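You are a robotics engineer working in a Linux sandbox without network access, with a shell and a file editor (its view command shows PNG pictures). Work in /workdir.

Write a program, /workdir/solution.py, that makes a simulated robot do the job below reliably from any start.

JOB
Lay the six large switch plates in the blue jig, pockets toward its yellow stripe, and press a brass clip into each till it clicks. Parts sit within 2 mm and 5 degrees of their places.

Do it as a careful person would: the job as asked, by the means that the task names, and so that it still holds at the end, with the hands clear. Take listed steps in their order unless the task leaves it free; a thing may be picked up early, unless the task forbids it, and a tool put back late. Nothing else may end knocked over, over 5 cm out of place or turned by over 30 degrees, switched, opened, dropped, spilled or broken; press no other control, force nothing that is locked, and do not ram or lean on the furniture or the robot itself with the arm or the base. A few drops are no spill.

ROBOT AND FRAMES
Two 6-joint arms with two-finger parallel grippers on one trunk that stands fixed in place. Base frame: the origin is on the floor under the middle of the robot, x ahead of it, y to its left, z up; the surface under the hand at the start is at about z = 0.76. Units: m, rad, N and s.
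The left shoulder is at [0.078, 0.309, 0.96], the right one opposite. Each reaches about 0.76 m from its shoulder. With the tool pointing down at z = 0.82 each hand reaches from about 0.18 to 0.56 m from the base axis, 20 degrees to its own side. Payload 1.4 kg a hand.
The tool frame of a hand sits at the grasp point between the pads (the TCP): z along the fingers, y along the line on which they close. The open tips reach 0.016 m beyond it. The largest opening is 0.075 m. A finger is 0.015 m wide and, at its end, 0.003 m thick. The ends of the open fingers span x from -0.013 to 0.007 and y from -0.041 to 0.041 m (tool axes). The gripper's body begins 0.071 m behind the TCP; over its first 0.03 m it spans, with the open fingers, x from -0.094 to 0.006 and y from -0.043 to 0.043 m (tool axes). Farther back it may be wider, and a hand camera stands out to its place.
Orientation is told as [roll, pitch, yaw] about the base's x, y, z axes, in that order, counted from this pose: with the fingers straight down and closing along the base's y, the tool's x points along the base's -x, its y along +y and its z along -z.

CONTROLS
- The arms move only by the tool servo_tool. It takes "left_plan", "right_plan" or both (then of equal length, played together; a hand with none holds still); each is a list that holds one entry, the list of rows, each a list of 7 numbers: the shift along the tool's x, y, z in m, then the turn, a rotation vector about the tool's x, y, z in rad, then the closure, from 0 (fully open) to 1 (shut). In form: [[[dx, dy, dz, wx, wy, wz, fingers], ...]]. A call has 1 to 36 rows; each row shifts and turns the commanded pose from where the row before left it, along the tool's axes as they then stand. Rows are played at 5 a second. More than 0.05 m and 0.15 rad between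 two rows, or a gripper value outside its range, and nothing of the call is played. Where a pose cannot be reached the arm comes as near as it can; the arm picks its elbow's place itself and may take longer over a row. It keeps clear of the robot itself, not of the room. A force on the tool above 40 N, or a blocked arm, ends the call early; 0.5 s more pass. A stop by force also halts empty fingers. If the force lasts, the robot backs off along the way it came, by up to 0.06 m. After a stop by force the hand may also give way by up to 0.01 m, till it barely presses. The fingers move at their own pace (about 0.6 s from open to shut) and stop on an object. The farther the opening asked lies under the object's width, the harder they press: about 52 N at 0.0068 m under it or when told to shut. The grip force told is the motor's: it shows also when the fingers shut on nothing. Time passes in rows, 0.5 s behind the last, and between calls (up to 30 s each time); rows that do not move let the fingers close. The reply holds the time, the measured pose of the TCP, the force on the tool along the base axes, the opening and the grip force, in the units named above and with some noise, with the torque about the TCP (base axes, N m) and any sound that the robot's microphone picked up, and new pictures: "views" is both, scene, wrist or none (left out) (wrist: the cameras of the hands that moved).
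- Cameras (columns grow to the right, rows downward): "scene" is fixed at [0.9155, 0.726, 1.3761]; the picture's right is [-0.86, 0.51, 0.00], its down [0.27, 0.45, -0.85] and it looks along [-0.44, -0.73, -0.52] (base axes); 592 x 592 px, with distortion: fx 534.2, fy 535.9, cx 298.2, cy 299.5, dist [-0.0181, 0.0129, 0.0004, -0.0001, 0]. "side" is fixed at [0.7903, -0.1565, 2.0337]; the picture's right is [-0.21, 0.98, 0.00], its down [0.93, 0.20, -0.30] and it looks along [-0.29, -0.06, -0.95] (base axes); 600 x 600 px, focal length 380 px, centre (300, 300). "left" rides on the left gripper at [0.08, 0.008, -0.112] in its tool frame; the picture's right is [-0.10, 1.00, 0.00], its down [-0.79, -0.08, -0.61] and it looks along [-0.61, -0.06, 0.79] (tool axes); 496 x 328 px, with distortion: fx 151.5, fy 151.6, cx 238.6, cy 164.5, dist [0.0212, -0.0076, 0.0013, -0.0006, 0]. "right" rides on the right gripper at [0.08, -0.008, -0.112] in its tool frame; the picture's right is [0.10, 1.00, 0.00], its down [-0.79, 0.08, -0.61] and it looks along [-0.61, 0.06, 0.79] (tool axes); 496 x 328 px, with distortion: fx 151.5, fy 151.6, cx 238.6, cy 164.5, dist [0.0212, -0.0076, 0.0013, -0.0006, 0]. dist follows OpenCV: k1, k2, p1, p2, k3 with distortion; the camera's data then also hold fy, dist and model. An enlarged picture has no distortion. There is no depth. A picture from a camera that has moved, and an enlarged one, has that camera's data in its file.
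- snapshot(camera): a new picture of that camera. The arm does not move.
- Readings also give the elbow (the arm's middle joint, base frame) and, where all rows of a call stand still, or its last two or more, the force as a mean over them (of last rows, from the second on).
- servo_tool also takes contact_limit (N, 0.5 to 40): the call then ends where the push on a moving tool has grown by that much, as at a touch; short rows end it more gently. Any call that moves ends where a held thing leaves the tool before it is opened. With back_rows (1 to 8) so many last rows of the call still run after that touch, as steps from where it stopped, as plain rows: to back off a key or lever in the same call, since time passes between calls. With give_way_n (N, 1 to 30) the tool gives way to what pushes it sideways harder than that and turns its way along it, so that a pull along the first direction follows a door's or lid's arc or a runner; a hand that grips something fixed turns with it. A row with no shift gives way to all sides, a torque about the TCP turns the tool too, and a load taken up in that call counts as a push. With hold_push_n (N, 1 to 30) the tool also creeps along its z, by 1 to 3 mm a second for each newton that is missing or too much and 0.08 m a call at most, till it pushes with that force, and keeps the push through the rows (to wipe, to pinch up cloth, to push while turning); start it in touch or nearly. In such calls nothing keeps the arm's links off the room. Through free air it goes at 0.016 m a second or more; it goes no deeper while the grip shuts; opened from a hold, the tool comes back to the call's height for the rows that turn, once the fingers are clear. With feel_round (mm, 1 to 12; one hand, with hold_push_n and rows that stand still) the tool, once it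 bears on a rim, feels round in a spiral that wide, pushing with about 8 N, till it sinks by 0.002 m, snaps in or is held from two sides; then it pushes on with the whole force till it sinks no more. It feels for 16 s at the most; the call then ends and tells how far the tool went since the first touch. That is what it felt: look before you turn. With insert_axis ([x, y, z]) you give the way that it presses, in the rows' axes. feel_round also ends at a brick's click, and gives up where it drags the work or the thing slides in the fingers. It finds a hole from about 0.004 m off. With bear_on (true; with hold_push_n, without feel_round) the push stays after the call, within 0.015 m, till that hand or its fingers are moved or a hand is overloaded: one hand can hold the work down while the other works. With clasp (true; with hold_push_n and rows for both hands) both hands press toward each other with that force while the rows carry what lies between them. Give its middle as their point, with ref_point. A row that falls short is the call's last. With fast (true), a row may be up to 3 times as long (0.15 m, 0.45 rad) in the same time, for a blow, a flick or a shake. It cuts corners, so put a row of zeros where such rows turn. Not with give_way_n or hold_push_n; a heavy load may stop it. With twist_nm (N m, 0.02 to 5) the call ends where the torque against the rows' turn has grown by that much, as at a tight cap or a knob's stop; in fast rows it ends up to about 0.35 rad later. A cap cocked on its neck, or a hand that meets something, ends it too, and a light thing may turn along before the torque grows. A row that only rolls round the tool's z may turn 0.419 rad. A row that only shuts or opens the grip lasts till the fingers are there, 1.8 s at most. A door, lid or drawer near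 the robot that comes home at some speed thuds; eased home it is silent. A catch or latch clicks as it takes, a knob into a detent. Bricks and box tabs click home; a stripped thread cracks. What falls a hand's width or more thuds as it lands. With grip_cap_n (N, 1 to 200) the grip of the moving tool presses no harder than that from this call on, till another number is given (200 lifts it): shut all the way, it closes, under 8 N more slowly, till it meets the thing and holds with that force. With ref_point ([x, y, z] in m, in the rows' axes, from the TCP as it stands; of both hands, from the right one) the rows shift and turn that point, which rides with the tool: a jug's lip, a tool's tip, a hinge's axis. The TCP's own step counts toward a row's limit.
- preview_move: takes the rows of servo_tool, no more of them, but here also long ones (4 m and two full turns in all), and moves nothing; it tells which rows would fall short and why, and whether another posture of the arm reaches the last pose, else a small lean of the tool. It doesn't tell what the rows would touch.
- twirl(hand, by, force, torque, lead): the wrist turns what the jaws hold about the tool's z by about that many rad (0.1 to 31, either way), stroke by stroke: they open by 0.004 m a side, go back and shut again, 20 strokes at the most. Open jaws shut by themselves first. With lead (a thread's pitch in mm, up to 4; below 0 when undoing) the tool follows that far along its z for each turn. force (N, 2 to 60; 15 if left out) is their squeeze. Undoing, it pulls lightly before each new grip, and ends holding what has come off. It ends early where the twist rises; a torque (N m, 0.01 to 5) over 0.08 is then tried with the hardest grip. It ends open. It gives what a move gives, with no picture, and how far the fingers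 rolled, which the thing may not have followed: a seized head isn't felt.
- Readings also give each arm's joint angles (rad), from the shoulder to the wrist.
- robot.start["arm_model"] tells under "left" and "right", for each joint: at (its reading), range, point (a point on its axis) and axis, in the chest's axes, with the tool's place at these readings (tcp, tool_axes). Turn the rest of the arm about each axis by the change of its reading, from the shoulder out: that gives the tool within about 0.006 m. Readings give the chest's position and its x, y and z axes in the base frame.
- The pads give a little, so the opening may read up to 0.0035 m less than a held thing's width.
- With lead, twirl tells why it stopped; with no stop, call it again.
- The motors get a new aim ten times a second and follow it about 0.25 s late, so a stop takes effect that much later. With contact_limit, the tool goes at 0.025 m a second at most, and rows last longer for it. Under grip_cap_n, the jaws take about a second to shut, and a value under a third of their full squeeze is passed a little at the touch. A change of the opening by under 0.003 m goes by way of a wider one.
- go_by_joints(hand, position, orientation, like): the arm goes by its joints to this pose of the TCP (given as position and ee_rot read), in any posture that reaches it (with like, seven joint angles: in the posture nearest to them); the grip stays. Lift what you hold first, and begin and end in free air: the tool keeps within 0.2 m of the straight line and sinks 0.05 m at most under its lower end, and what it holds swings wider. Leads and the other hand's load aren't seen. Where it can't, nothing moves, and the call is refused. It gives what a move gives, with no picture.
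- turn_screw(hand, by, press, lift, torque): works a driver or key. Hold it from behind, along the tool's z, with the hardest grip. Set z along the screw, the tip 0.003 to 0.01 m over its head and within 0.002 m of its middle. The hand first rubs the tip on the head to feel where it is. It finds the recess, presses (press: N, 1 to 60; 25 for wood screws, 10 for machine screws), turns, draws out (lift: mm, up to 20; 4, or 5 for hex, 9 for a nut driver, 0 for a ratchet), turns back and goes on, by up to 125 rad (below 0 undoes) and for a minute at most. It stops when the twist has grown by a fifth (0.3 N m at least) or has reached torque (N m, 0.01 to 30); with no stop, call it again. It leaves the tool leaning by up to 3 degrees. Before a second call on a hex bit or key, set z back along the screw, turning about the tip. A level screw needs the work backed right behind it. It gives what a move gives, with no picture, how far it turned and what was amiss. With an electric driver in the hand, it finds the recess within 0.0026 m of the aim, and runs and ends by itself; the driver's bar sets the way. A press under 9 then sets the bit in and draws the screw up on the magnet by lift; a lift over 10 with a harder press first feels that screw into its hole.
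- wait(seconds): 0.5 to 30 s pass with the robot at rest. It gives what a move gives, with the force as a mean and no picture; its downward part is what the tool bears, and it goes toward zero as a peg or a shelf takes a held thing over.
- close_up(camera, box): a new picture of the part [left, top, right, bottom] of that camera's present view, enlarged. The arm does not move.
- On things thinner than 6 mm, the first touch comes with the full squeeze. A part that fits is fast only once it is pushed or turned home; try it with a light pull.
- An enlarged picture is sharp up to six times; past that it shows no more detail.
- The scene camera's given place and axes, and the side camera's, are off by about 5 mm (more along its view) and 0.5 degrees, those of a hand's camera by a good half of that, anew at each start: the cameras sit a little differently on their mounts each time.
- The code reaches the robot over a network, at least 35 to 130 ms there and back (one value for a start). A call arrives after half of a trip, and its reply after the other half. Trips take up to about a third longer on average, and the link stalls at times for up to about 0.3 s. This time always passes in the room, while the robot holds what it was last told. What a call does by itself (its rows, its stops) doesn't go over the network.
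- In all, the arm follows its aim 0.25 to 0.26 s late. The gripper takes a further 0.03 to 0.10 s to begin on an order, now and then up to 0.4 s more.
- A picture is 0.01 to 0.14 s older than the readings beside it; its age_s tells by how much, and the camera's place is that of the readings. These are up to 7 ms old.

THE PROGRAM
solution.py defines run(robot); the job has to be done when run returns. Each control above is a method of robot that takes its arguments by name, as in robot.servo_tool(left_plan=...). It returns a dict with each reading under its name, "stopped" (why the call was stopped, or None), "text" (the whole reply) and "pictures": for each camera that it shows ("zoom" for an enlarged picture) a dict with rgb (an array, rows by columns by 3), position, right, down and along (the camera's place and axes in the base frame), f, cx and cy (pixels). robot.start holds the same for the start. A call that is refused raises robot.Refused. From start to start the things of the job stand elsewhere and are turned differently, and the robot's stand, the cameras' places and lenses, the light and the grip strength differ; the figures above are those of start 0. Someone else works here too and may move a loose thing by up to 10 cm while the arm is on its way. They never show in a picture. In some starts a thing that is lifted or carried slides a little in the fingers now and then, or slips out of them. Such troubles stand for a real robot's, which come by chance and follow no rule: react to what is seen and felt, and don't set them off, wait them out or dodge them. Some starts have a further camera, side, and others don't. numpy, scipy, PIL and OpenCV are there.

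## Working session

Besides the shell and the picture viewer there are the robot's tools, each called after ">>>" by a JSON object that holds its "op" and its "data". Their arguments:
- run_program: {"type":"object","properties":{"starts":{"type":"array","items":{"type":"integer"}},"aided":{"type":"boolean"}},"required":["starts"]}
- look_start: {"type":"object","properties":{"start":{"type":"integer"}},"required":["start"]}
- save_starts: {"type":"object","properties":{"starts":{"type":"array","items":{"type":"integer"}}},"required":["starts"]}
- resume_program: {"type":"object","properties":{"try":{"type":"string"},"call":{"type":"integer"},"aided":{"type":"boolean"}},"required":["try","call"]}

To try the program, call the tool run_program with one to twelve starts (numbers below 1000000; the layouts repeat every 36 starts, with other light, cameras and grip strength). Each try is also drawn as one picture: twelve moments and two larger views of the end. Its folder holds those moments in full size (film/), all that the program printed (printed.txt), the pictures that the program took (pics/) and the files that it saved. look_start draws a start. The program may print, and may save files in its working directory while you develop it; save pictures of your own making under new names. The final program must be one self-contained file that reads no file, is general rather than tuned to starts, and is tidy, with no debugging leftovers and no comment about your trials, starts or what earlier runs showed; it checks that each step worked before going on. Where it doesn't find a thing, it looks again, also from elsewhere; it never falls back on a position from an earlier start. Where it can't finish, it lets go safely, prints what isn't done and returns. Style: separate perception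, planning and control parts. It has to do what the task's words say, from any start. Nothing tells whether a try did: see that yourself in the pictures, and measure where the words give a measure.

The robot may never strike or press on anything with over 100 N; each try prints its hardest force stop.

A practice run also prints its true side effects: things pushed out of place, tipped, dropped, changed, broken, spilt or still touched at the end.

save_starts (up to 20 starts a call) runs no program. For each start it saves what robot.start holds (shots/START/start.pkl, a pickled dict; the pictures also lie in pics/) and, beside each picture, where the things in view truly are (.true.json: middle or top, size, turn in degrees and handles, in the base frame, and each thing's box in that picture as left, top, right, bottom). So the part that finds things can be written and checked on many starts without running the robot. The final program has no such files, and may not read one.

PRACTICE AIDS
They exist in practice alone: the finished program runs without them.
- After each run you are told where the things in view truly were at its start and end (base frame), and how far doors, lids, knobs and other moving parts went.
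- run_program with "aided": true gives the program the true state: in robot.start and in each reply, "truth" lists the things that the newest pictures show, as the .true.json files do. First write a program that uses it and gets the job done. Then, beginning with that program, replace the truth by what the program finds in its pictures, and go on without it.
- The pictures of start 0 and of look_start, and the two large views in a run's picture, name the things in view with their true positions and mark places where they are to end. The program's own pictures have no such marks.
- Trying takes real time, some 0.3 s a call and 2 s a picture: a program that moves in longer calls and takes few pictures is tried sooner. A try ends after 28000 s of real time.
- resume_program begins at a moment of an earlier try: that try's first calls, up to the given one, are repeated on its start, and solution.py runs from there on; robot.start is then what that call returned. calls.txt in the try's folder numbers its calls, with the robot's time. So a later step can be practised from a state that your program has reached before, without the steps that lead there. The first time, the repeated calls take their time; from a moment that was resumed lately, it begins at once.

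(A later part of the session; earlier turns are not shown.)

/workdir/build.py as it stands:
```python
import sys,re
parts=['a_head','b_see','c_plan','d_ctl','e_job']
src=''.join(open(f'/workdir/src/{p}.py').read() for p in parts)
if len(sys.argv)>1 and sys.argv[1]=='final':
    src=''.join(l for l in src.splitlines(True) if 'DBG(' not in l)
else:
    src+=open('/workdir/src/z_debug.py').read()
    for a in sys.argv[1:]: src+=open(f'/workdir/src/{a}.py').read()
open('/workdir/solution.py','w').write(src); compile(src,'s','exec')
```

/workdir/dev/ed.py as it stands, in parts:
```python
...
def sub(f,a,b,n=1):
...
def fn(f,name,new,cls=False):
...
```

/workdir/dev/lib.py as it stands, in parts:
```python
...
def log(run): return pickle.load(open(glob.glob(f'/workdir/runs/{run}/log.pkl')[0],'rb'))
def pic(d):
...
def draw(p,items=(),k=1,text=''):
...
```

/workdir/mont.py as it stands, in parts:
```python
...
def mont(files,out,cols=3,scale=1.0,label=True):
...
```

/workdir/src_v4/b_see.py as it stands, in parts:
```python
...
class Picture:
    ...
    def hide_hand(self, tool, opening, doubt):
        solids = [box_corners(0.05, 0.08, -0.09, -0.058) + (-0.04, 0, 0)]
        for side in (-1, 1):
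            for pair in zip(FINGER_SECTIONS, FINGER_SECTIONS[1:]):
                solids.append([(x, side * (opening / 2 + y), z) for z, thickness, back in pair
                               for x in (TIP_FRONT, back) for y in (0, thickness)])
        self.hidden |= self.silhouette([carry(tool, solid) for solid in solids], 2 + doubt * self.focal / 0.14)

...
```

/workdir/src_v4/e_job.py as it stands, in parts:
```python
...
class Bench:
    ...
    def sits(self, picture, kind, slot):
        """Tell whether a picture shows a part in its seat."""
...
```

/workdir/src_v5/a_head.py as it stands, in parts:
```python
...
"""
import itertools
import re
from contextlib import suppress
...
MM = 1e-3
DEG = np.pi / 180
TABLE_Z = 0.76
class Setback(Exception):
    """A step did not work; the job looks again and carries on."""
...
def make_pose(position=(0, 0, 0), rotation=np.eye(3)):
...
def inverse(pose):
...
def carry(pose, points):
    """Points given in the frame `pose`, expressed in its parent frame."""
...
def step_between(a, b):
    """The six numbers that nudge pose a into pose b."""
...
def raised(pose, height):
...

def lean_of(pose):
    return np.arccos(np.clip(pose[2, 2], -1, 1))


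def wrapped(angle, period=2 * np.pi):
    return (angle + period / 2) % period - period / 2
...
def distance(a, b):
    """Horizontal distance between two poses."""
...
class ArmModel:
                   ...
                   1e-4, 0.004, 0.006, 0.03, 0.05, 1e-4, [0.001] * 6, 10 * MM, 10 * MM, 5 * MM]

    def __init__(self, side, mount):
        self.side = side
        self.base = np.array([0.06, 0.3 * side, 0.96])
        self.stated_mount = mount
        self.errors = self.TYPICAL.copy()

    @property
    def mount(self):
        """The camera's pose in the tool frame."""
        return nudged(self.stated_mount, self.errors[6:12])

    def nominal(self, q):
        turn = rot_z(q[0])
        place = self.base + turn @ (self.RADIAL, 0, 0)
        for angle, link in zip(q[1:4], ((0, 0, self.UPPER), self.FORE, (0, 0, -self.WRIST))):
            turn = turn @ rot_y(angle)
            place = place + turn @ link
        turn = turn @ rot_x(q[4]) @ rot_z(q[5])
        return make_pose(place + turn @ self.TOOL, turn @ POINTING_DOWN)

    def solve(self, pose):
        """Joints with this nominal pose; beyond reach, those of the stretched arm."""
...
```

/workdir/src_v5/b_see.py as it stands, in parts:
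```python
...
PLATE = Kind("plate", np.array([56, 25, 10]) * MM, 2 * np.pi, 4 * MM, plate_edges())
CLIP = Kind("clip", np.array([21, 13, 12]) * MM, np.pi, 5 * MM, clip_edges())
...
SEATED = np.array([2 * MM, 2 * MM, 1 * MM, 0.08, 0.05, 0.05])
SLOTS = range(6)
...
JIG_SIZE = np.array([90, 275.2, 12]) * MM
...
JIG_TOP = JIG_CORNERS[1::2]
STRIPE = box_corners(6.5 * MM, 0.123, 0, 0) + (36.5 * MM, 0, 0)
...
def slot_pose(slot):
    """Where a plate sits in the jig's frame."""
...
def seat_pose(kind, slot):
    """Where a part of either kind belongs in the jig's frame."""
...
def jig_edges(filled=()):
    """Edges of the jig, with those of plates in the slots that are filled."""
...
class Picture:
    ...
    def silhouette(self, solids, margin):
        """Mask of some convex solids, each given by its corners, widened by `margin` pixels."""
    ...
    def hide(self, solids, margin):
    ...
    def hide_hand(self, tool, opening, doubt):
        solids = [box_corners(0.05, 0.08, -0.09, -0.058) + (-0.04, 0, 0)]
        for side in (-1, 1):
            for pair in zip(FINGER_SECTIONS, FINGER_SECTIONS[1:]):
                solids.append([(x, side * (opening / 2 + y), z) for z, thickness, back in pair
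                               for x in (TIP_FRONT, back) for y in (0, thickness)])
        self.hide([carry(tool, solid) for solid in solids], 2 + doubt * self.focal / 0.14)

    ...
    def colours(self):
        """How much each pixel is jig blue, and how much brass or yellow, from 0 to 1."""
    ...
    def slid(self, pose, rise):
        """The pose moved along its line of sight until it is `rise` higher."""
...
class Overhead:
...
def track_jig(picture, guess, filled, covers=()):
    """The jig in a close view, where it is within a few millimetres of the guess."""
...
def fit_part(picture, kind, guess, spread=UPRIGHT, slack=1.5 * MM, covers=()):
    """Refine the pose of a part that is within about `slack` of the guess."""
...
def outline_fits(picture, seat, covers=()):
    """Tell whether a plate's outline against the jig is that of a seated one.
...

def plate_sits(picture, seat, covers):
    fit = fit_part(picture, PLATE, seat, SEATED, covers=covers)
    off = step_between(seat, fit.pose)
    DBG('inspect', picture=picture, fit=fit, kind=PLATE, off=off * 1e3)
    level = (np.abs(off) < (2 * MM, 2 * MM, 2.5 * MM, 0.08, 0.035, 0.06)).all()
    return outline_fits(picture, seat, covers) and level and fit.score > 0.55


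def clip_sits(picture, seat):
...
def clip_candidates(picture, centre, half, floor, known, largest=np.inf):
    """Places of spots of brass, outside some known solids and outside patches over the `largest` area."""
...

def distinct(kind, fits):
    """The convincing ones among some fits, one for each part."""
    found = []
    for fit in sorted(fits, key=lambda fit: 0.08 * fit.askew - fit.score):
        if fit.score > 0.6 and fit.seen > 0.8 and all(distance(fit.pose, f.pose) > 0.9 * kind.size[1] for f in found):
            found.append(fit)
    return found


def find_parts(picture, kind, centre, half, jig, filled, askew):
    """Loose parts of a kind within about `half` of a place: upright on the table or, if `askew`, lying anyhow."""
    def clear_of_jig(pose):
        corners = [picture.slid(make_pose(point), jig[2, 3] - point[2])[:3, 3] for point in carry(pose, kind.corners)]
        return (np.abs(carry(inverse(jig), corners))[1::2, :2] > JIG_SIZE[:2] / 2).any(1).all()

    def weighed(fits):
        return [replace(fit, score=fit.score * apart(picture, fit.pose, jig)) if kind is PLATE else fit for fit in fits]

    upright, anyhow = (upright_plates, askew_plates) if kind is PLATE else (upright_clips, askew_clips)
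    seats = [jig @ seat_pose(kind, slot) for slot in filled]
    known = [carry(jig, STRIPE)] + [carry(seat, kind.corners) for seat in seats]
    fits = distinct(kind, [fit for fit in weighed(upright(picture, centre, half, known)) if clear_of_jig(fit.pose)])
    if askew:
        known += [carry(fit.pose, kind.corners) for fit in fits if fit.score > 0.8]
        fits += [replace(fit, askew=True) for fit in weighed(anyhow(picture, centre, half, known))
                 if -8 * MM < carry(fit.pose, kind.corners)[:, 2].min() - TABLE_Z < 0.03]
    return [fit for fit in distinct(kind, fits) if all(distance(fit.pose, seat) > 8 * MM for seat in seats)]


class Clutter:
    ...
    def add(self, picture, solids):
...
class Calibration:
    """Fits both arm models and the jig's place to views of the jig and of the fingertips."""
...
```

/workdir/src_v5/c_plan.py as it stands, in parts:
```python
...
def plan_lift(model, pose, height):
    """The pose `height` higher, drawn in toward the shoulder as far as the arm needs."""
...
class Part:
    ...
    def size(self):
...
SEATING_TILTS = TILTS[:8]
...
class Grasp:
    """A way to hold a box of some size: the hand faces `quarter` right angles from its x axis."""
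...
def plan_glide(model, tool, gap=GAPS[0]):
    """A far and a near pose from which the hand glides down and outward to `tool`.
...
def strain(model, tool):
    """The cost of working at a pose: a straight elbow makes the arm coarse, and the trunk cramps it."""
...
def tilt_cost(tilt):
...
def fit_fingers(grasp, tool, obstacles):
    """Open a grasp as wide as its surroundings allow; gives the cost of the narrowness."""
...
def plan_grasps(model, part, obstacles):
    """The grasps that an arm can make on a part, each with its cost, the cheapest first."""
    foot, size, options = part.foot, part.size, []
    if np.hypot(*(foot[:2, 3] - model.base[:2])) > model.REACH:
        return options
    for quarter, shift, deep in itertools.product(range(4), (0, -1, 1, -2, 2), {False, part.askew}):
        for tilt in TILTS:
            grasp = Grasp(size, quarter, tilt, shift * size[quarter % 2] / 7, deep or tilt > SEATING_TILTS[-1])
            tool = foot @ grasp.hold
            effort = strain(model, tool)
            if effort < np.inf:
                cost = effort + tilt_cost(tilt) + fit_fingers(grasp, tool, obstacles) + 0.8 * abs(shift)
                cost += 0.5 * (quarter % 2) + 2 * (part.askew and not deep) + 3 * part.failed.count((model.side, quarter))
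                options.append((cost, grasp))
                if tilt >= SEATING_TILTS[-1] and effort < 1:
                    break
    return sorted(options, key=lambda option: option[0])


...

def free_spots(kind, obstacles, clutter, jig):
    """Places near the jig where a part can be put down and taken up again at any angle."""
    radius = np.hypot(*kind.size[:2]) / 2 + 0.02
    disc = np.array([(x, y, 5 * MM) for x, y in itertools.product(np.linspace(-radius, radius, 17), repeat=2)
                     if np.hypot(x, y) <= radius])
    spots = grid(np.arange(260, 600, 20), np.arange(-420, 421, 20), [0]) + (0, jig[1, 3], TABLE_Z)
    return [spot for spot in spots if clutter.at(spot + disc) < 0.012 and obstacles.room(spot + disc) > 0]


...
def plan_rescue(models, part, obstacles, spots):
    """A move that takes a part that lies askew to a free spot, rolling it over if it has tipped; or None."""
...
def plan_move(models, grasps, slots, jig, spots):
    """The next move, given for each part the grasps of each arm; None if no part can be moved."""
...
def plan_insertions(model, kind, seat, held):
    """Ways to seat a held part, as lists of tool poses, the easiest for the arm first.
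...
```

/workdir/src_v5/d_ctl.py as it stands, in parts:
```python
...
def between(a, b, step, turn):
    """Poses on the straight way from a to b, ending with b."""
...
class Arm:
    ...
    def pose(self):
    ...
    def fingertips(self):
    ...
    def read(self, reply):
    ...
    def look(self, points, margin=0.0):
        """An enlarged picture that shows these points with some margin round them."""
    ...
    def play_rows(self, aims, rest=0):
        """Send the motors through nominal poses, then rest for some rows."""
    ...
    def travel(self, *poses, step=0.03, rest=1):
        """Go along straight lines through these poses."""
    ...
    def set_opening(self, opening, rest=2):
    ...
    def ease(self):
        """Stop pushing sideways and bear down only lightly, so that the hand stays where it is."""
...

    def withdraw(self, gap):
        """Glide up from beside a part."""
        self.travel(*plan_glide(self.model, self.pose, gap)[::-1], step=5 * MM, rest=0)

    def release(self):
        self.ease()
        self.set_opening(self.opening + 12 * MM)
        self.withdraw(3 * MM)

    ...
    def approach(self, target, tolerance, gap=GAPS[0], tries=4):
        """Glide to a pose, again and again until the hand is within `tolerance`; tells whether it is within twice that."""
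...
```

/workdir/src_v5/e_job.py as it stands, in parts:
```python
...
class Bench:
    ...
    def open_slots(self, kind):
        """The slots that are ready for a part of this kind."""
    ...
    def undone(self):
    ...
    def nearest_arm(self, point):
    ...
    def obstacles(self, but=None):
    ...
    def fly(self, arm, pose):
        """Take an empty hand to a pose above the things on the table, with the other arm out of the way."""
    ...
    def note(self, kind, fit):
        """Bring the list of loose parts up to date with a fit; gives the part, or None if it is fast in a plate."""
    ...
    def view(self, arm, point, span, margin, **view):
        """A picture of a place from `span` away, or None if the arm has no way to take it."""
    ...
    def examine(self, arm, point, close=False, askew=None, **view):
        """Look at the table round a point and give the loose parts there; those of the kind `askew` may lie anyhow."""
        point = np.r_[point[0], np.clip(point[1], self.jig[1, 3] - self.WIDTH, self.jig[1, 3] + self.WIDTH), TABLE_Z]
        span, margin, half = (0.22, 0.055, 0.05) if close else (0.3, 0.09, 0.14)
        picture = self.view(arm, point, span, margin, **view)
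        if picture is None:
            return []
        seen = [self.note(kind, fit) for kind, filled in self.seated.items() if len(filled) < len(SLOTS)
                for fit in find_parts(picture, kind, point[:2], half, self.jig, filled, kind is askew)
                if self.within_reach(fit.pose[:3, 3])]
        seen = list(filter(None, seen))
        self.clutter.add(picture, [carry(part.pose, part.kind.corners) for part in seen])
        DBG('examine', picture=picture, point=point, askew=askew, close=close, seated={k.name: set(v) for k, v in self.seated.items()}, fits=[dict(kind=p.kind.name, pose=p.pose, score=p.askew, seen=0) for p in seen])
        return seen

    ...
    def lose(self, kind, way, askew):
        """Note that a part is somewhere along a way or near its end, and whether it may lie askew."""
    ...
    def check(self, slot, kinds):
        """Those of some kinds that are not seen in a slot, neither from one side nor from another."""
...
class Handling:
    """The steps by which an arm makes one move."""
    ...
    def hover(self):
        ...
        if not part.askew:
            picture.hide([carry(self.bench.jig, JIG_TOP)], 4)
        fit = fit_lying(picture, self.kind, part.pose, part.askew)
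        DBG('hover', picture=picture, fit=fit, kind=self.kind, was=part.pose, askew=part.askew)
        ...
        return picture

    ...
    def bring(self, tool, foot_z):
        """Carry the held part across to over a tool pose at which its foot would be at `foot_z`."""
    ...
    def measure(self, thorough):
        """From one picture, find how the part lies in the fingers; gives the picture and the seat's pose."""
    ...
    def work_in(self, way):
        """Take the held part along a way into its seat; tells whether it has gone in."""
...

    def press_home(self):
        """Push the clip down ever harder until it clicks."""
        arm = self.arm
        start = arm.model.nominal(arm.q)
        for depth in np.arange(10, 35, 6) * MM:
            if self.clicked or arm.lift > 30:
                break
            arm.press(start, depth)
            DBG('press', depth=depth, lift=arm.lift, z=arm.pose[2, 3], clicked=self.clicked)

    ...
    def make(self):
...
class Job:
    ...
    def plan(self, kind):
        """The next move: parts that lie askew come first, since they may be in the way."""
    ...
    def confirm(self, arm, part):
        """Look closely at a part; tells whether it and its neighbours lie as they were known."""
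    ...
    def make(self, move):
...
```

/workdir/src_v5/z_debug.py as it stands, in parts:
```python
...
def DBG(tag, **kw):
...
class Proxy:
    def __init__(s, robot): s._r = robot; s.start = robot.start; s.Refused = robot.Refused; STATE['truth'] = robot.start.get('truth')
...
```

View /workdir/pics/m.png

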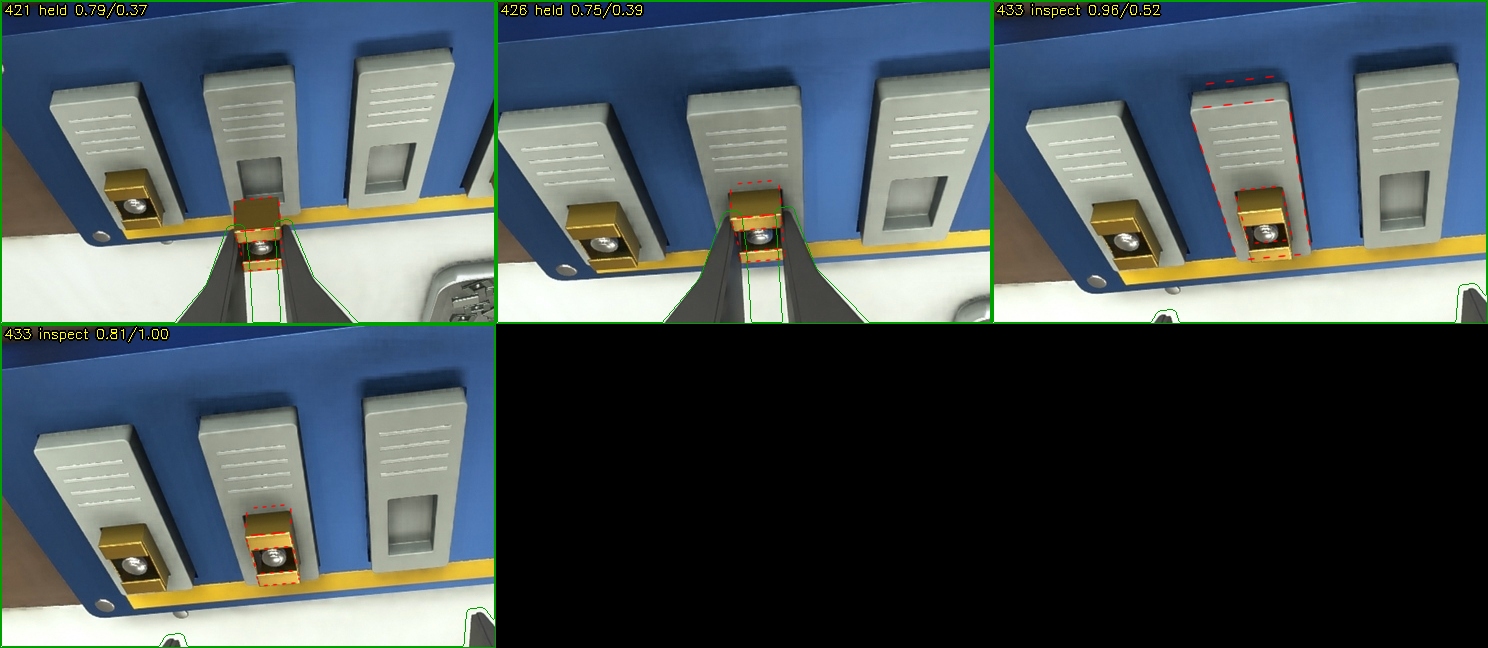

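```bash
cd /workdir && cat > /tmp/st.py <<'E'
exec(open('/workdir/dev/lib.py').read())
import os
rows=[];cl=[]; hn=set()
for run in sorted(r for r in os.listdir('/workdir/runs') if r[:3] in sys.argv[1:]):
    L=log(run); clip=False; last=None
    for e in L:
        if e['tag']=='call' and e['r'].get('heard'): clip=True; hn.add(e['n'])
        if e['tag']=='inspect' and e['kind']=='plate': last=e
        if e['tag']=='inspect' and e['kind']=='clip': cl.append([e['fit']['score'],*e['off']])
        if e['tag']=='outline' and last is not None and last['call']==e['call']:
            rows.append((run,e['call'],clip,last['fit']['score'],*last['off'],abs(e['misses']).max() if len(e['misses']) else 9,len(e['misses']))); last=None
print(hn)
for c in (False,True):
    A=np.array([r[3:] for r in rows if r[2]==c and r[-2]<1.5]); print('clip',c,len(A))
    for p in (0,1,5,50,95,99,100): print(p,np.percentile(A,p,axis=0))
print([ (r[0],r[1],round(r[-2],1),r[-1]) for r in rows if r[-2]>1.2 or r[-1]<5])
A=np.array(cl); print(len(A))
for p in (0,1,5,50,95,99,100): print(p,np.percentile(A,p,axis=0))
E
python3 /tmp/st.py 020
```

```text
{'servo_tool'}
clip False 61
0 [  0.8    -0.779  -0.859  -0.909 -63.974 -13.443 -12.869   0.112   8.   ]
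1 [  0.806  -0.763  -0.847  -0.841 -60.342 -12.287 -12.496   0.198   8.   ]
5 [  0.84   -0.571  -0.577  -0.07  -11.275 -10.027 -10.245   0.293   8.   ]
50 [ 0.913 -0.162  0.038  0.302 12.566 -1.705 -0.307  0.534  8.   ]
95 [ 1.     0.299  0.393  0.669 24.9    4.5    8.774  0.967  8.   ]
99 [ 1.     0.513  0.497  0.723 30.804  5.076 13.068  1.196  8.   ]
100 [ 1.     0.758  0.521  0.773 35.851  5.483 16.359  1.302  8.   ]
clip True 164
0 [   0.6     -1.19    -1.223   -0.939 -100.378  -56.738  -10.87     0.164    6.   ]
1 [  0.639  -0.802  -1.125  -0.822 -96.353 -51.942  -9.397   0.19    6.   ]
5 [  0.686  -0.514  -0.89   -0.691 -76.916 -44.295  -7.53    0.276   6.   ]
50 [  0.857   0.298  -0.036   0.102  -6.888 -12.663   0.545   0.605   6.   ]
95 [ 1.     0.899  0.701  0.575 53.872 10.471  7.903  0.985  8.   ]
99 [ 1.     1.103  1.072  0.771 76.856 24.161 11.123  1.221  8.   ]
100 [ 1.     1.219  1.597  1.01  96.415 34.753 16.06   1.3    8.   ]
[('020_start12', 184, np.float64(1.5), 8), ('020_start12', 366, np.float64(1.3), 8), ('020_start16', 207, np.float64(1.9), 8), ('020_start16', 474, np.float64(1.3), 7), ('020_start16', 481, np.float64(1.2), 7), ('020_start21', 145, np.float64(3.7), 8), ('020_start21', 217, np.float64(1.8), 8), ('020_start21', 222, np.float64(2.6), 8), ('020_start21', 224, np.float64(2.1), 8), ('020_start21', 226, np.float64(2.7), 8), ('020_start21', 455, np.float64(1.2), 8)]
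133
0 [  0.025  -0.532  -1.301  -0.438 -89.102 -25.233 -21.575]
1 [  0.171  -0.513  -1.17   -0.383 -79.021 -24.154 -20.367]
5 [  0.373  -0.468  -0.826  -0.293 -68.226 -21.771 -13.666]
50 [  0.739  -0.08   -0.024  -0.05   -4.859 -13.55    2.117]
95 [ 0.834  0.576  0.88   0.252 57.739  4.417 15.381]
99 [ 0.855  0.865  1.165  0.292 66.592  9.228 20.775]
100 [ 0.865  1.206  1.425  0.362 70.337 14.393 22.445]
```

```bash
cd /workdir && cat dev/ed.py && cat > /tmp/e1.py <<'E'
exec(open('/workdir/dev/ed.py').read())
sub('a_head','''def lean_of(pose):
    return np.arccos(np.clip(pose[2, 2], -1, 1))


''','')
fn('b_see','plate_sits','''def plate_sits(picture, seat, clips):
    """Tell whether a plate lies flat in its seat; with clips in the way, its slope is harder to see."""
    fit = fit_part(picture, PLATE, seat, SEATED, covers=clips)
    off = step_between(seat, fit.pose)
    DBG('inspect', picture=picture, fit=fit, kind=PLATE, off=off * 1e3)
    slopes = (0.13, 0.07) if clips else (0.08, 0.035)
    level = (np.abs(off) < (2 * MM, 2 * MM, 2.5 * MM, *slopes, 0.06)).all()
    return outline_fits(picture, seat, clips) and level and fit.score > 0.55
''')
sub('b_see','''> JIG_SIZE[:2] / 2).any(1).all()''','''> JIG_SIZE[:2] / 2 - 4 * MM).any(1).all()''')
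sub('c_plan','''                cost = effort + tilt_cost(tilt) + fit_fingers(grasp, tool, obstacles) + 0.8 * abs(shift)
''','''                lowest = tool if part.askew else raised(tool, 2.1 * MM - grasp.height)
                cost = effort + tilt_cost(tilt) + fit_fingers(grasp, lowest, obstacles) + 0.8 * abs(shift)
''')
sub('c_plan','''    @property
    def foot(self):''','''    @property
    def hopeless(self):
        return len(self.failed) >= 8

    @property
    def foot(self):''')
sub('c_plan','''def free_spots(kind, obstacles, clutter, jig):''','''def plan_push(models, seat):
    """The arm and the tool pose with which shut fingertips rest on the clip in a seat."""
    grasps = [Grasp(CLIP.size, quarter, tilt, 2 * MM) for quarter in range(4) for tilt in SEATING_TILTS]
    pushes = [(model, raised(seat @ grasp.hold, CLIP.size[2] - grasp.height), grasp.tilt)
              for model in models for grasp in grasps]
    return min(pushes, key=lambda push: strain(*push[:2]) + tilt_cost(push[2]))[:2]


def free_spots(kind, obstacles, clutter, jig):''')
fn('d_ctl','press','''    def press_home(self):
        """Aim ever deeper until something clicks; the soft joints turn the depth into force."""
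        start, clicks = self.model.nominal(self.q), self.clicks
        for depth in np.arange(10, 35, 6) * MM:
            self.play_rows(between(self.aim, raised(start, -depth), 3 * MM, 0.05), rest=1)
            DBG('press', depth=depth, lift=self.lift, z=self.pose[2, 3], clicked=self.clicks > clicks)
            if self.clicks > clicks or self.lift > 30:
                return
''')
fn('d_ctl','withdraw','''    def withdraw(self, gap):
        """Glide up from beside a part; that a part which was let go stays behind may stop the arm once."""
        way = plan_glide(self.model, self.pose, gap)[::-1]
        try:
            self.travel(*way, step=5 * MM, rest=0)
        except Setback:
            self.travel(way[-1], step=5 * MM, rest=0)
''')
E
python3 - <<'E'
exec(open('/workdir/dev/ed.py').read())
import inspect
E
```

```text
import re
def sub(f,a,b,n=1):
    p=f'/workdir/src/{f}.py'; s=open(p).read(); assert s.count(a)>=1,(f,a[:60]); assert n==0 or s.count(a)==n,(f,a[:60],s.count(a)); open(p,'w').write(s.replace(a,b))
def fn(f,name,new,cls=False):
    p=f'/workdir/src/{f}.py'; s=open(p).read()
    m=re.search(r'^( *)(def|class) '+name+r'\b.*\n(?:\1 .*\n|\n(?=\n*\1 ))*',s,re.M); assert m,name
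    e=m.end()
    if not new: e+=len(re.match(r'\n*',s[e:]).group())
    open(p,'w').write(s[:m.start()]+(new.strip('\n')+'\n' if new else '')+s[e:])
```

```bash
cd /workdir && cat >> /tmp/e1.py <<'E'
sub('e_job','''sum(part.kind is kind for part in self.loose)
''','''len(self.stock(kind))
''')
sub('e_job','''    def missing(self, kind):''','''    def stock(self, kind):
        """The loose parts of a kind that are worth trying, the least tried first."""
        return sorted((part for part in self.loose if part.kind is kind and not part.hopeless), key=lambda part: len(part.failed))

    def missing(self, kind):''')
fn('e_job','undone','''    def undone(self):
        lacking = [f"slot {slot + 1} lacks its {kind.name}" for kind in self.seated for slot in SLOTS
                   if slot not in self.seated[kind]]
        return lacking + ["not all clips have clicked"] * (self.clicks < len(self.seated[CLIP]))

    def arm_of(self, model):
        return next(arm for arm in self.arms if arm.model is model)
''')
fn('e_job','search','''    def scan(self, point, askew, attempt):
        """Look round a point from afar, at each attempt from another side; gives the loose parts there."""
        return self.examine(self.nearest_arm(point), point, askew=askew, turn=0.4 * ((attempt + 1) % 3 - 1))

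    def search(self, kind, attempt):
        """Follow the leads until no part of a kind is missing."""
        points, self.leads[kind] = self.leads[kind], []
        for point in points:
            self.scan(point, kind if kind in self.disturbed else None, attempt)
            if self.missing(kind) <= 0:
                return
''')
fn('e_job','unseated','''    def sight_jig(self, picture, slot):
        """The jig's pose as a close picture of a slot shows it, and the solids of the clips that may be in view."""
        clips = [carry(self.jig @ seat_pose(CLIP, other), CLIP.corners)
                 for other in self.seated[CLIP] | ({slot} if self.clicks else set())]
        plate = carry(self.jig @ slot_pose(slot), PLATE.corners)
        return track_jig(picture, self.jig, self.seated[PLATE], clips + [plate]).pose, clips

    def unseated(self, picture, slot, kinds):
        """Those of some kinds that a picture does not show in their seats in a slot."""
        jig, clips = self.sight_jig(picture, slot)
        DBG('check', slot=slot)
        return [kind for kind in kinds if not (plate_sits(picture, jig @ slot_pose(slot), clips) if kind is PLATE else
                                               clip_sits(picture, jig @ seat_pose(CLIP, slot)))]
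''')
fn('e_job','audit','''    def push_clip(self, slot):
        """Press the clip that lies in a slot's pocket down with shut fingertips."""
        model, tool = plan_push(self.models, self.jig @ seat_pose(CLIP, slot))
        arm = self.arm_of(model)
        arm.closure = 1.0
        self.fly(arm, plan_lift(model, plan_glide(model, tool)[0], 0.015))
        jig, _ = self.sight_jig(arm.look(carry(self.jig @ slot_pose(slot), PLATE.corners), 0.03), slot)
        tool = jig @ inverse(self.jig) @ tool
        arm.approach(raised(tool, 5 * MM), 1.5 * MM)
        arm.travel(tool, step=2 * MM)
        DBG('push', slot=slot, picture=arm.look(carry(self.jig @ slot_pose(slot), PLATE.corners), 0.01), miss=(tool - arm.pose)[:3, 3])
        arm.press_home()
        arm.ease()
        arm.withdraw(3 * MM)

    def audit(self, slots=SLOTS):
        """Look at what has been seated in some slots, strike off what is not in place, and press in clips that have popped."""
        for slot in slots:
            amiss = self.check(slot, [kind for kind in self.seated if slot in self.seated[kind]])
            if amiss:
                print(f"The {amiss[0].name} of slot {slot + 1} is not in its seat.")
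                self.lose(amiss[0], [(self.jig @ slot_pose(slot))[:3, 3]], askew=True)
                for kind in {amiss[0], CLIP}:
                    self.seated[kind].discard(slot)
        for slot in slots:
            if slot in self.seated[CLIP] and self.clicks < len(self.seated[CLIP]):
                self.push_clip(slot)
''')
sub('e_job','''        self.calibration = Calibration([arm.model for arm in self.arms])
''','''        self.models = [arm.model for arm in self.arms]
        self.calibration = Calibration()
''')
sub('e_job','self.calibration.solve(self.calibration.models[:self.arms.index(arm) + 1])','self.calibration.solve(self.models[:self.arms.index(arm) + 1])')
sub('b_see','''    def __init__(self, models):
        self.models = models
        self.jig_views = {model: [] for model in models}
        self.tip_views = {model: [] for model in models}
        self.touch_views = {model: [] for model in models}
''','''    def __init__(self):
        self.jig_views, self.tip_views, self.touch_views = defaultdict(list), defaultdict(list), defaultdict(list)
''')
sub('a_head','from contextlib','from collections import defaultdict\nfrom contextlib')
sub('e_job','self.clicks = arm.clicks','self.clicks = bench.clicks')
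sub('e_job','self.arm.clicks > self.clicks','self.bench.clicks > self.clicks')
fn('e_job','press_home','')
sub('e_job','''                self.press_home()
''','''                if not self.clicked:
                    arm.press_home()
''')
sub('e_job','''        bench.seated[kind].add(slot)
        if bench.clicks >''','''        if kind is CLIP and not self.clicked:
            bench.push_clip(slot)
            if not self.clicked:
                raise Setback("the clip has popped up and does not click in again")
        bench.seated[kind].add(slot)
        if bench.clicks >''')
sub('e_job','''"""See that the part sits and, under a clip, that the plate still does."""''','''"""See that the part sits; of a clip, also that it has stayed clicked and that its plate still sits."""''')
sub('e_job','''        self.arm_of = {arm.model: arm for arm in self.bench.arms}
''','''        self.confirmed = set()
''')
fn('e_job','plan','''    def plan(self, kind):
        """The next move: parts that lie askew come first, since they may be in the way."""
        bench, models = self.bench, self.bench.models
        parts, spots = bench.stock(kind), bench.free_spots(kind)
        for part in parts:
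            move = part.askew and plan_rescue(models, part, bench.obstacles(but=part), spots)
            if move:
                return move
        grasps = {part: {model: plan_grasps(model, part, bench.obstacles(but=part)) for model in models}
                  for part in parts if not part.askew}
        return plan_move(models, grasps, bench.open_slots(kind), bench.jig, spots)
''')
fn('e_job','confirm','''    def confirm(self, arm, part):
        """Look at a part again before reaching for it, closely and if need be from afar."""
        bench, place = self.bench, part.pose[:3, 3]
        askew = part.kind if part.askew or part.failed else None
        turns = np.roll((0.0, 0.5, -0.5), len(part.failed))[:2]
        if not (any(part in bench.examine(arm, place, True, askew, turn=turn, angle=20 * DEG) for turn in turns)
                or part in bench.scan(place, askew, self.setbacks)):
            bench.loose.remove(part)
            bench.lose(part.kind, [place], part.askew)
            raise Setback(f"a {part.kind.name} is no longer where it was")
        self.confirmed.add(part)
''')
sub('e_job','self.bench, self.arm_of[move.model], move.part','self.bench, self.bench.arm_of(move.model), move.part')
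sub('e_job','''        handling, mishap = Handling(bench, arm, move), False
''','''        handling, mishap = Handling(bench, arm, move), False
        self.confirmed.clear()
''')
sub('e_job','''            bench.audit(slot for slot in SLOTS if abs(slot - move.slot) <= 1)''','''            bench.audit([slot for slot in SLOTS if abs(slot - move.slot) <= 1])''')
sub('e_job','''        elif self.confirm(self.arm_of[move.model], move.part):
            self.make(move)
''','''        elif move.part in self.confirmed:
            self.make(move)
        else:
            self.confirm(bench.arm_of(move.model), move.part)
''')
sub('e_job','for _ in range(150):','for _ in range(200):')
E
python3 /tmp/e1.py && cat > src/x6.py <<'E'

# ---- clips are let go unclicked (development only)
_insert = Handling.insert
def _lazy(self):
    if self.kind is PLATE: return _insert(self)
    arm, goal = self.arm, self.move.goal
    self.bring(goal @ inverse(self.held), goal[2, 3])
    self.at_seat = True
    _, seat = self.measure(thorough=True)
    way = plan_insertions(arm.model, self.kind, seat, self.held)[0]
    way = way[:2] + [raised(p, 5 * MM) for p in way[2:]]
    self.work_in(way)
    arm.play_rows([arm.model.nominal(arm.q)])
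    arm.set_opening(arm.opening + 12 * MM)
    arm.withdraw(3 * MM)
Handling.insert = _lazy
E
python3 build.py && python3 /tmp/names.py; grep -n "Calibration(\|arm_of\|calibration.models" dev/*.py | head
```

```text
unused globals []
stored never read set()
unknown attrs set()
```

```bash
cd /workdir && cat dev/det4.py; cat > /tmp/t20.py <<'E'
exec(open('/workdir/dev/lib.py').read())
import time
L=log('020_start20'); cal=[e for e in L if e['tag']=='cal'][0]; jig=cal['jig']; print(jig[:3,3])
for e in L:
    if e['tag']=='examine' and e['call'] in (377,379,387,389,570,582,594,596,598,600):
        p=pic(e['picture']); t=time.time()
        fits=find_parts(p,CLIP,e['point'][:2],0.05,jig,e['seated']['clip'],bool(e['askew']))
        print(e['call'],[(f.pose[:3,3].round(3),round(f.score,2),f.askew) for f in fits],'%.0fs'%(time.time()-t))
E
python3 /tmp/t20.py
```

```text
exec(open('/workdir/dev/lib.py').read())
# detection over survey and confirm pictures; truth from layout (before anything of that kind moved)
import time,multiprocessing as mp
cv2.setNumThreads(1)
JT=pickle.load(open('dev/jigtrue.pkl','rb')); KIND={'plate':(PLATE,'large'),'clip':(CLIP,'brass')}[sys.argv[1]]
def one(run):
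    kind,nm=KIND; L=log(run); s=int(run.split('start')[1])%36; J=[e for e in L if e['tag']=='cal'][0]['jig']
    W=J@inverse(make_pose((*JT[s],0.772))); tr=[W@make_pose((*t['centre'][:2],0.76),rot_z(t['yaw']*DEG)) for t in TR[s] if nm in t['name']]
    R=[]; last=[]; moved=False
    for e in L:
        if e['tag']=='move': moved=True
        if e['tag']=='grip': pass
        if e['tag']!='examine': continue
        if moved and (e['picture']['pose'][2,3]>1.0 or any(np.linalg.norm(e['point']-q)<0.003 for q in last) or min(distance(k,make_pose(e['point'])) for k in tr)>0.012): continue
        last.append(e['point']); p=pic(e['picture']); t0=time.time()
        F=[f for f in find_parts(p,kind,e["point"][:2],0.05 if moved else 0.14,J,(),False) if (abs(carry(inverse(J),f.pose[:3,3])[:2])>JIG_SIZE[:2]/2).any()]; dt=time.time()-t0
        hit=set()
        def crop(pose,txt,ov):
            c=p.project(carry(pose,[(0,0,.006)]))[0]; k=160/(p.scale(pose)*(45 if kind is CLIP else 90))
            im=cv2.getRectSubPix(draw(p,[(kind.edges,pose)]*ov,k),(160,160),tuple(map(float,c*k))); cv2.putText(im,txt,(2,12),0,.4,(0,0,255)); return im
        for f in F:
            i=min(range(6),key=lambda i:distance(tr[i],f.pose)); ok=distance(tr[i],f.pose)<0.013 and abs(wrapped(yaw_of(f.pose)-yaw_of(tr[i]),kind.period))<0.15
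            if ok: hit.add(i)
            if ok or not moved: R.append(('tp' if ok else 'fp',f.score,crop(f.pose,f"{run[9:]} {e['call']} {'' if ok else 'FP'}{f.score:.2f}",1),dt))
        for i,k in enumerate(tr):
            px=p.project(carry(k,kind.corners)); vis=(px>4).all() and (px<(492,324)).all() and not p.sample(p.hidden,px[None]).any() and abs(k[:2,3]-e['point'][:2]).max()<(0.012 if moved else 0.13)
            if vis and i not in hit: R.append(('miss',0,crop(k,f"{run[9:]} {e['call']} miss",0),dt))
    return R
with mp.Pool(2) as P: R=sum(P.map(one,sys.argv[2:]),[])
tp=sorted([r for r in R if r[0]=='tp'],key=lambda r:r[1]); fp=sorted([r for r in R if r[0]=='fp'],key=lambda r:-r[1]); ms=[r for r in R if r[0]=='miss']
print('tp',len(tp),np.percentile([r[1] for r in tp],[0,1,5,50]),'fp',len(fp),[round(float(r[1]),2) for r in fp[:12]],'miss',len(ms),'time',np.mean([r[3] for r in R]))
mont([r[2] for r in tp[:10]+fp[:10]+ms[:20]],'pics/m.png',10,1)
[ 0.397 -0.052  0.772]
377 [(array([0.443, 0.091, 0.759]), np.float64(0.74), False)] 1s
379 [] 1s
387 [(array([0.442, 0.091, 0.759]), np.float64(0.72), False)] 1s
389 [] 1s
570 [(array([0.441, 0.092, 0.759]), np.float64(0.7), False)] 19s
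582 [(array([0.442, 0.092, 0.759]), np.float64(0.71), False), (array([0.427, 0.084, 0.774]), np.float64(0.74), True)] 23s
594 [(array([0.442, 0.092, 0.758]), np.float64(0.73), False), (array([0.429, 0.084, 0.772]), np.float64(0.71), True)] 19s
596 [(array([0.441, 0.088, 0.773]), np.float64(0.81), True)] 21s
598 [(array([0.442, 0.092, 0.759]), np.float64(0.63), False), (array([0.426, 0.082, 0.774]), np.float64(0.61), True)] 21s
600 [(array([0.429, 0.052, 0.773]), np.float64(0.7), True), (array([0.437, 0.079, 0.786]), np.float64(0.66), True)] 32s
```

```bash
cd /workdir && cat > /tmp/t21.py <<'E'
exec(open('/workdir/dev/lib.py').read())
import time
L=log('020_start20'); cal=[e for e in L if e['tag']=='cal'][0]; jig=cal['jig']; ims=[]
for e in L:
    if e['tag']=='examine' and e['call'] in (377,379,383,570,596,600):
        p=pic(e['picture']); t=time.time()
        clips=[carry(jig@seat_pose(CLIP,s),CLIP.corners) for s in e['seated']['clip']]
        f=track_jig(p,jig,e['seated']['plate'],clips); f2=track_jig(p,f.pose,e['seated']['plate'],clips)
        print(e['call'],'%.2f %.2f'%(f.score,f.seen),step_between(jig,f.pose)*1e3,'%.2f'%f2.score,step_between(jig,f2.pose)*1e3,'%.2fs'%(time.time()-t))
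        ims+=[draw(p,[(jig_edges(SLOTS),jig)],1,str(e['call'])),draw(p,[(jig_edges(SLOTS),f.pose)])]
mont(ims,'pics/m.png',4,0.8)
E
python3 /tmp/t21.py
```

```text
377 0.85 0.11 [-0.106 -1.516 -1.166 -2.085  0.403 -1.16 ] 0.85 [-0.03  -1.363 -1.482 -2.968  0.847 -2.49 ] 0.07s
379 0.88 0.09 [-0.001 -1.516 -0.845 -1.389  0.577 -1.933] 0.94 [-0.166 -1.591 -0.776 -1.358  0.976 -3.314] 0.06s
383 0.97 0.36 [-0.311  0.556  0.001 -0.656 -1.348 -0.287] 0.97 [-0.34   0.551  0.028 -1.272 -2.452 -0.589] 0.06s
570 0.73 0.14 [-0.533 -0.354 -1.961 -2.137  1.653 -1.046] 0.77 [-0.283 -0.302 -2.444 -2.592  2.893 -2.589] 0.04s
596 0.80 0.11 [-0.537 -1.184 -1.262 -2.344  0.551 -0.339] 0.80 [-0.447 -1.011 -1.545 -3.321  0.981 -1.41 ] 0.04s
600 0.97 0.16 [ 0.289 -1.297 -0.75  -3.145 -0.013 -2.841] 0.97 [ 0.088 -1.342 -0.501 -5.287  0.178 -4.716] 0.04s
```

View /workdir/pics/m.png

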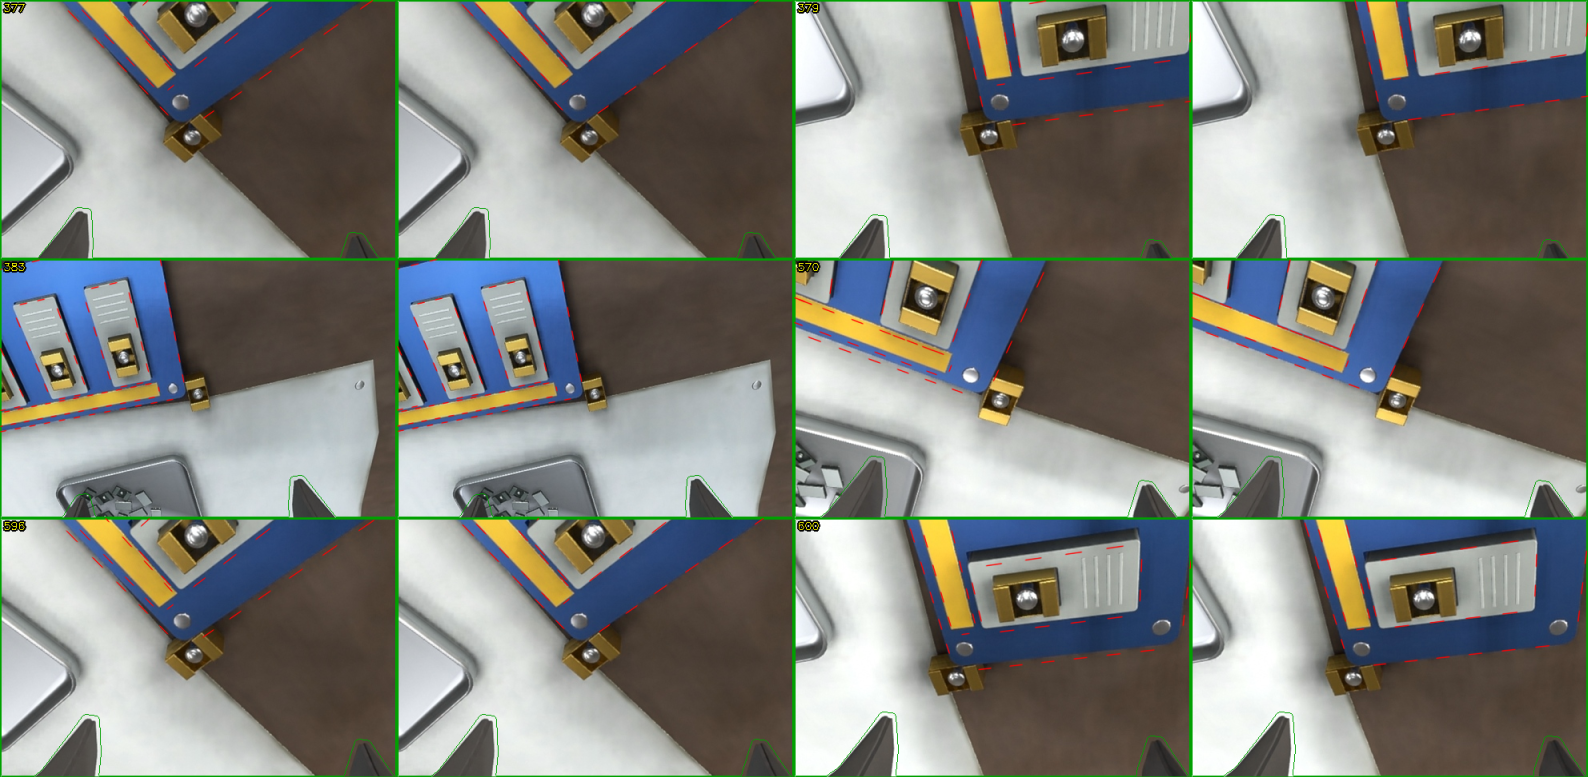

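```bash
cd /workdir && cat > /tmp/e2.py <<'E'
exec(open('/workdir/dev/ed.py').read())
sub('a_head','import itertools\n','import copy\nimport itertools\n')
fn('b_see','hide','''    def without(self, solids):
        """The same picture with some solids counted as hidden."""
        picture = copy.copy(self)
        picture.hidden = self.hidden | self.silhouette(solids, 2)
        return picture
''')
sub('b_see','self.hide([carry(tool, solid) for solid in solids], 2 + doubt * self.focal / 0.14)','self.hidden |= self.silhouette([carry(tool, solid) for solid in solids], 2 + doubt * self.focal / 0.14)')
fn('b_see','distinct','''def distinct(picture, kind, fits):
    """The convincing ones among some fits, one for each place in the picture."""
    found, places = [], []
    for fit in sorted(fits, key=lambda fit: 0.08 * fit.askew - fit.score):
        middle = fit.pose @ make_pose((0, 0, kind.size[2] / 2))
        place = picture.slid(middle, TABLE_Z - middle[2, 3])
        if fit.score > 0.6 and fit.seen > 0.8 and all(distance(place, other) > 0.9 * kind.size[1] for other in places):
            found.append(fit)
            places.append(place)
    return found
''')
sub('b_see','''    fits = distinct(kind, [fit for fit in weighed(upright(picture, centre, half, known)) if clear_of_jig(fit.pose)])
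''','''    fits = weighed(upright(picture.without([carry(jig, JIG_TOP)]), centre, half, known))
    fits = distinct(picture, kind, [replace(fit, seen=fit_part(picture, kind, fit.pose).seen)
                                    for fit in fits if clear_of_jig(fit.pose)])
''')
sub('b_see','for fit in distinct(kind, fits) if','for fit in distinct(picture, kind, fits) if')
fn('e_job','sight_jig','''    def clip_solids(self, slots):
        return [carry(self.jig @ seat_pose(CLIP, slot), CLIP.corners) for slot in slots]

    def sight_jig(self, picture, covers=()):
        """The jig's pose as a picture shows it, apart from what some solids cover."""
        return track_jig(picture, self.jig, self.seated[PLATE], [*self.clip_solids(self.seated[CLIP]), *covers]).pose
''')
fn('e_job','unseated','''    def unseated(self, picture, slot, kinds):
        """Those of some kinds that a picture does not show in their seats in a slot."""
        clips = self.clip_solids(self.seated[CLIP] | {slot} if self.clicks else ())
        jig = self.sight_jig(picture, clips + [carry(self.jig @ slot_pose(slot), PLATE.corners)])
        DBG('check', slot=slot)
        return [kind for kind in kinds if not (plate_sits(picture, jig @ slot_pose(slot), clips) if kind is PLATE else
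                                               clip_sits(picture, jig @ seat_pose(CLIP, slot)))]
''')
sub('e_job','''        jig, _ = self.sight_jig(arm.look(carry(self.jig @ slot_pose(slot), PLATE.corners), 0.03), slot)
        tool = jig @ inverse(self.jig) @ tool
''','''        picture = arm.look(carry(self.jig @ slot_pose(slot), PLATE.corners), 0.03)
        tool = self.sight_jig(picture, self.clip_solids([slot])) @ inverse(self.jig) @ tool
''')
sub('e_job','''        seen = [self.note(kind, fit) for kind''','''        jig = self.sight_jig(picture)
        seen = [self.note(kind, fit) for kind''')
sub('e_job','point[:2], half, self.jig, filled','point[:2], half, jig, filled')
sub('e_job','''            picture.hide([carry(self.bench.jig, JIG_TOP)], 4)
''','''            picture = picture.without([carry(self.bench.sight_jig(picture), JIG_TOP)])
''')
E
python3 /tmp/e2.py; python3 build.py; python3 /tmp/names.py
sed -i 's|fits=find_parts(p,CLIP,e\[.point.\]\[:2\],0.05,jig,|J=track_jig(p,jig,e["seated"]["plate"],[carry(jig@seat_pose(CLIP,s),CLIP.corners) for s in e["seated"]["clip"]]).pose; fits=find_parts(p,CLIP,e["point"][:2],0.05,J,|' /tmp/t20.py; python3 /tmp/t20.py
sed -i 's|0.05 if moved else 0.14,J,(),False)|0.05 if moved else 0.14,track_jig(p,J,e.get("seated",{}).get("plate",())).pose,(),False)|' dev/det4.py; python3 dev/det4.py clip $(ls runs|grep ^020)
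```

```text
unused globals []
stored never read set()
unknown attrs set()
[ 0.397 -0.052  0.772]
377 [(array([0.443, 0.091, 0.759]), np.float64(0.97), False)] 2s
379 [(array([0.443, 0.091, 0.759]), np.float64(1.0), False)] 1s
387 [(array([0.442, 0.091, 0.759]), np.float64(0.93), False)] 1s
389 [(array([0.444, 0.093, 0.76 ]), np.float64(0.88), False)] 1s
570 [(array([0.441, 0.092, 0.759]), np.float64(0.81), False)] 1s
582 [(array([0.441, 0.092, 0.759]), np.float64(0.84), False)] 1s
594 [(array([0.441, 0.091, 0.759]), np.float64(0.87), False)] 1s
596 [(array([0.441, 0.091, 0.76 ]), np.float64(0.85), False)] 1s
598 [(array([0.441, 0.092, 0.759]), np.float64(0.89), False)] 1s
600 [(array([0.443, 0.09 , 0.76 ]), np.float64(0.81), False), (array([0.428, 0.048, 0.776]), np.float64(0.7), True)] 28s
tp 218 [0.688 0.733 0.789 0.913] fp 2 [0.62, 0.61] miss 0 time 2.3187240893190557
```

View /workdir/pics/m.png

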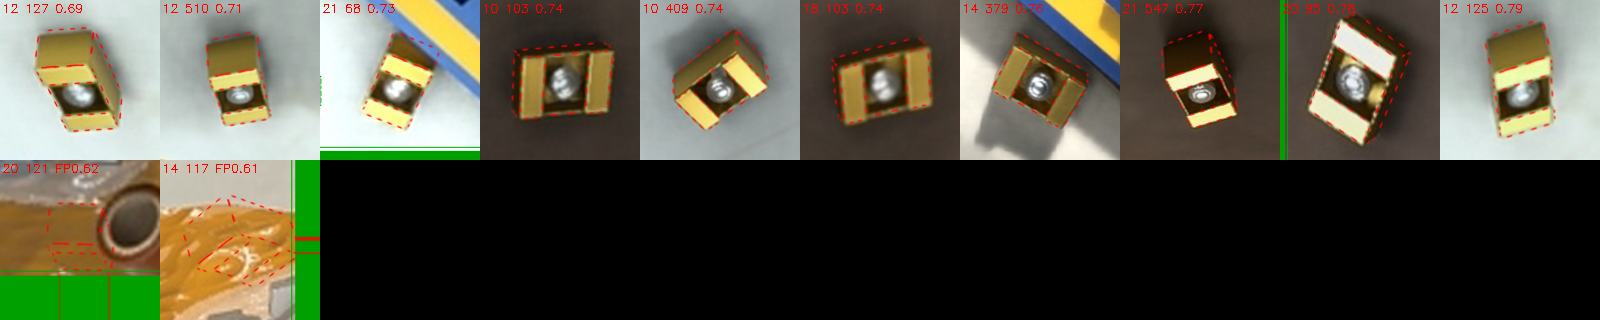

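```bash
cd /workdir && cp pics/m.png pics/m1.png; python3 dev/det4.py plate $(ls runs|grep ^020); cat > /tmp/t22.py <<'E'
exec(open('/workdir/dev/lib.py').read())
L=log('020_start20'); jig=[e for e in L if e['tag']=='cal'][0]['jig']
e=[e for e in L if e['tag']=='examine' and e['call']==600][0]; p=pic(e['picture'])
J=track_jig(p,jig,SLOTS,[carry(jig@seat_pose(CLIP,s),CLIP.corners) for s in e["seated"]["clip"]]).pose
known=[carry(J,STRIPE)]+[carry(J@seat_pose(CLIP,s),CLIP.corners) for s in e['seated']['clip']]
print(e['seated'],[c[:2,3] for c in clip_candidates(p,e['point'][:2],0.05,TABLE_Z+.009,known,.0016)])
b=(p.colours[...,1]*(p.silhouette(known,2)==0)*255).astype(np.uint8)
mont([draw(p),cv2.cvtColor(b,cv2.COLOR_GRAY2BGR)],'pics/m2.png',2,1)
E
python3 /tmp/t22.py
```

```text
tp 166 [0.655 0.74  0.778 0.934] fp 1 [0.64] miss 0 time 1.4219248680297487
{'plate': {0, 1, 2, 3, 4, 5}, 'clip': {2, 3, 4, 5}} [array([0.433, 0.038]), array([0.445, 0.085]), array([0.432, 0.052]), array([0.431, 0.087]), array([0.434, 0.024])]
```

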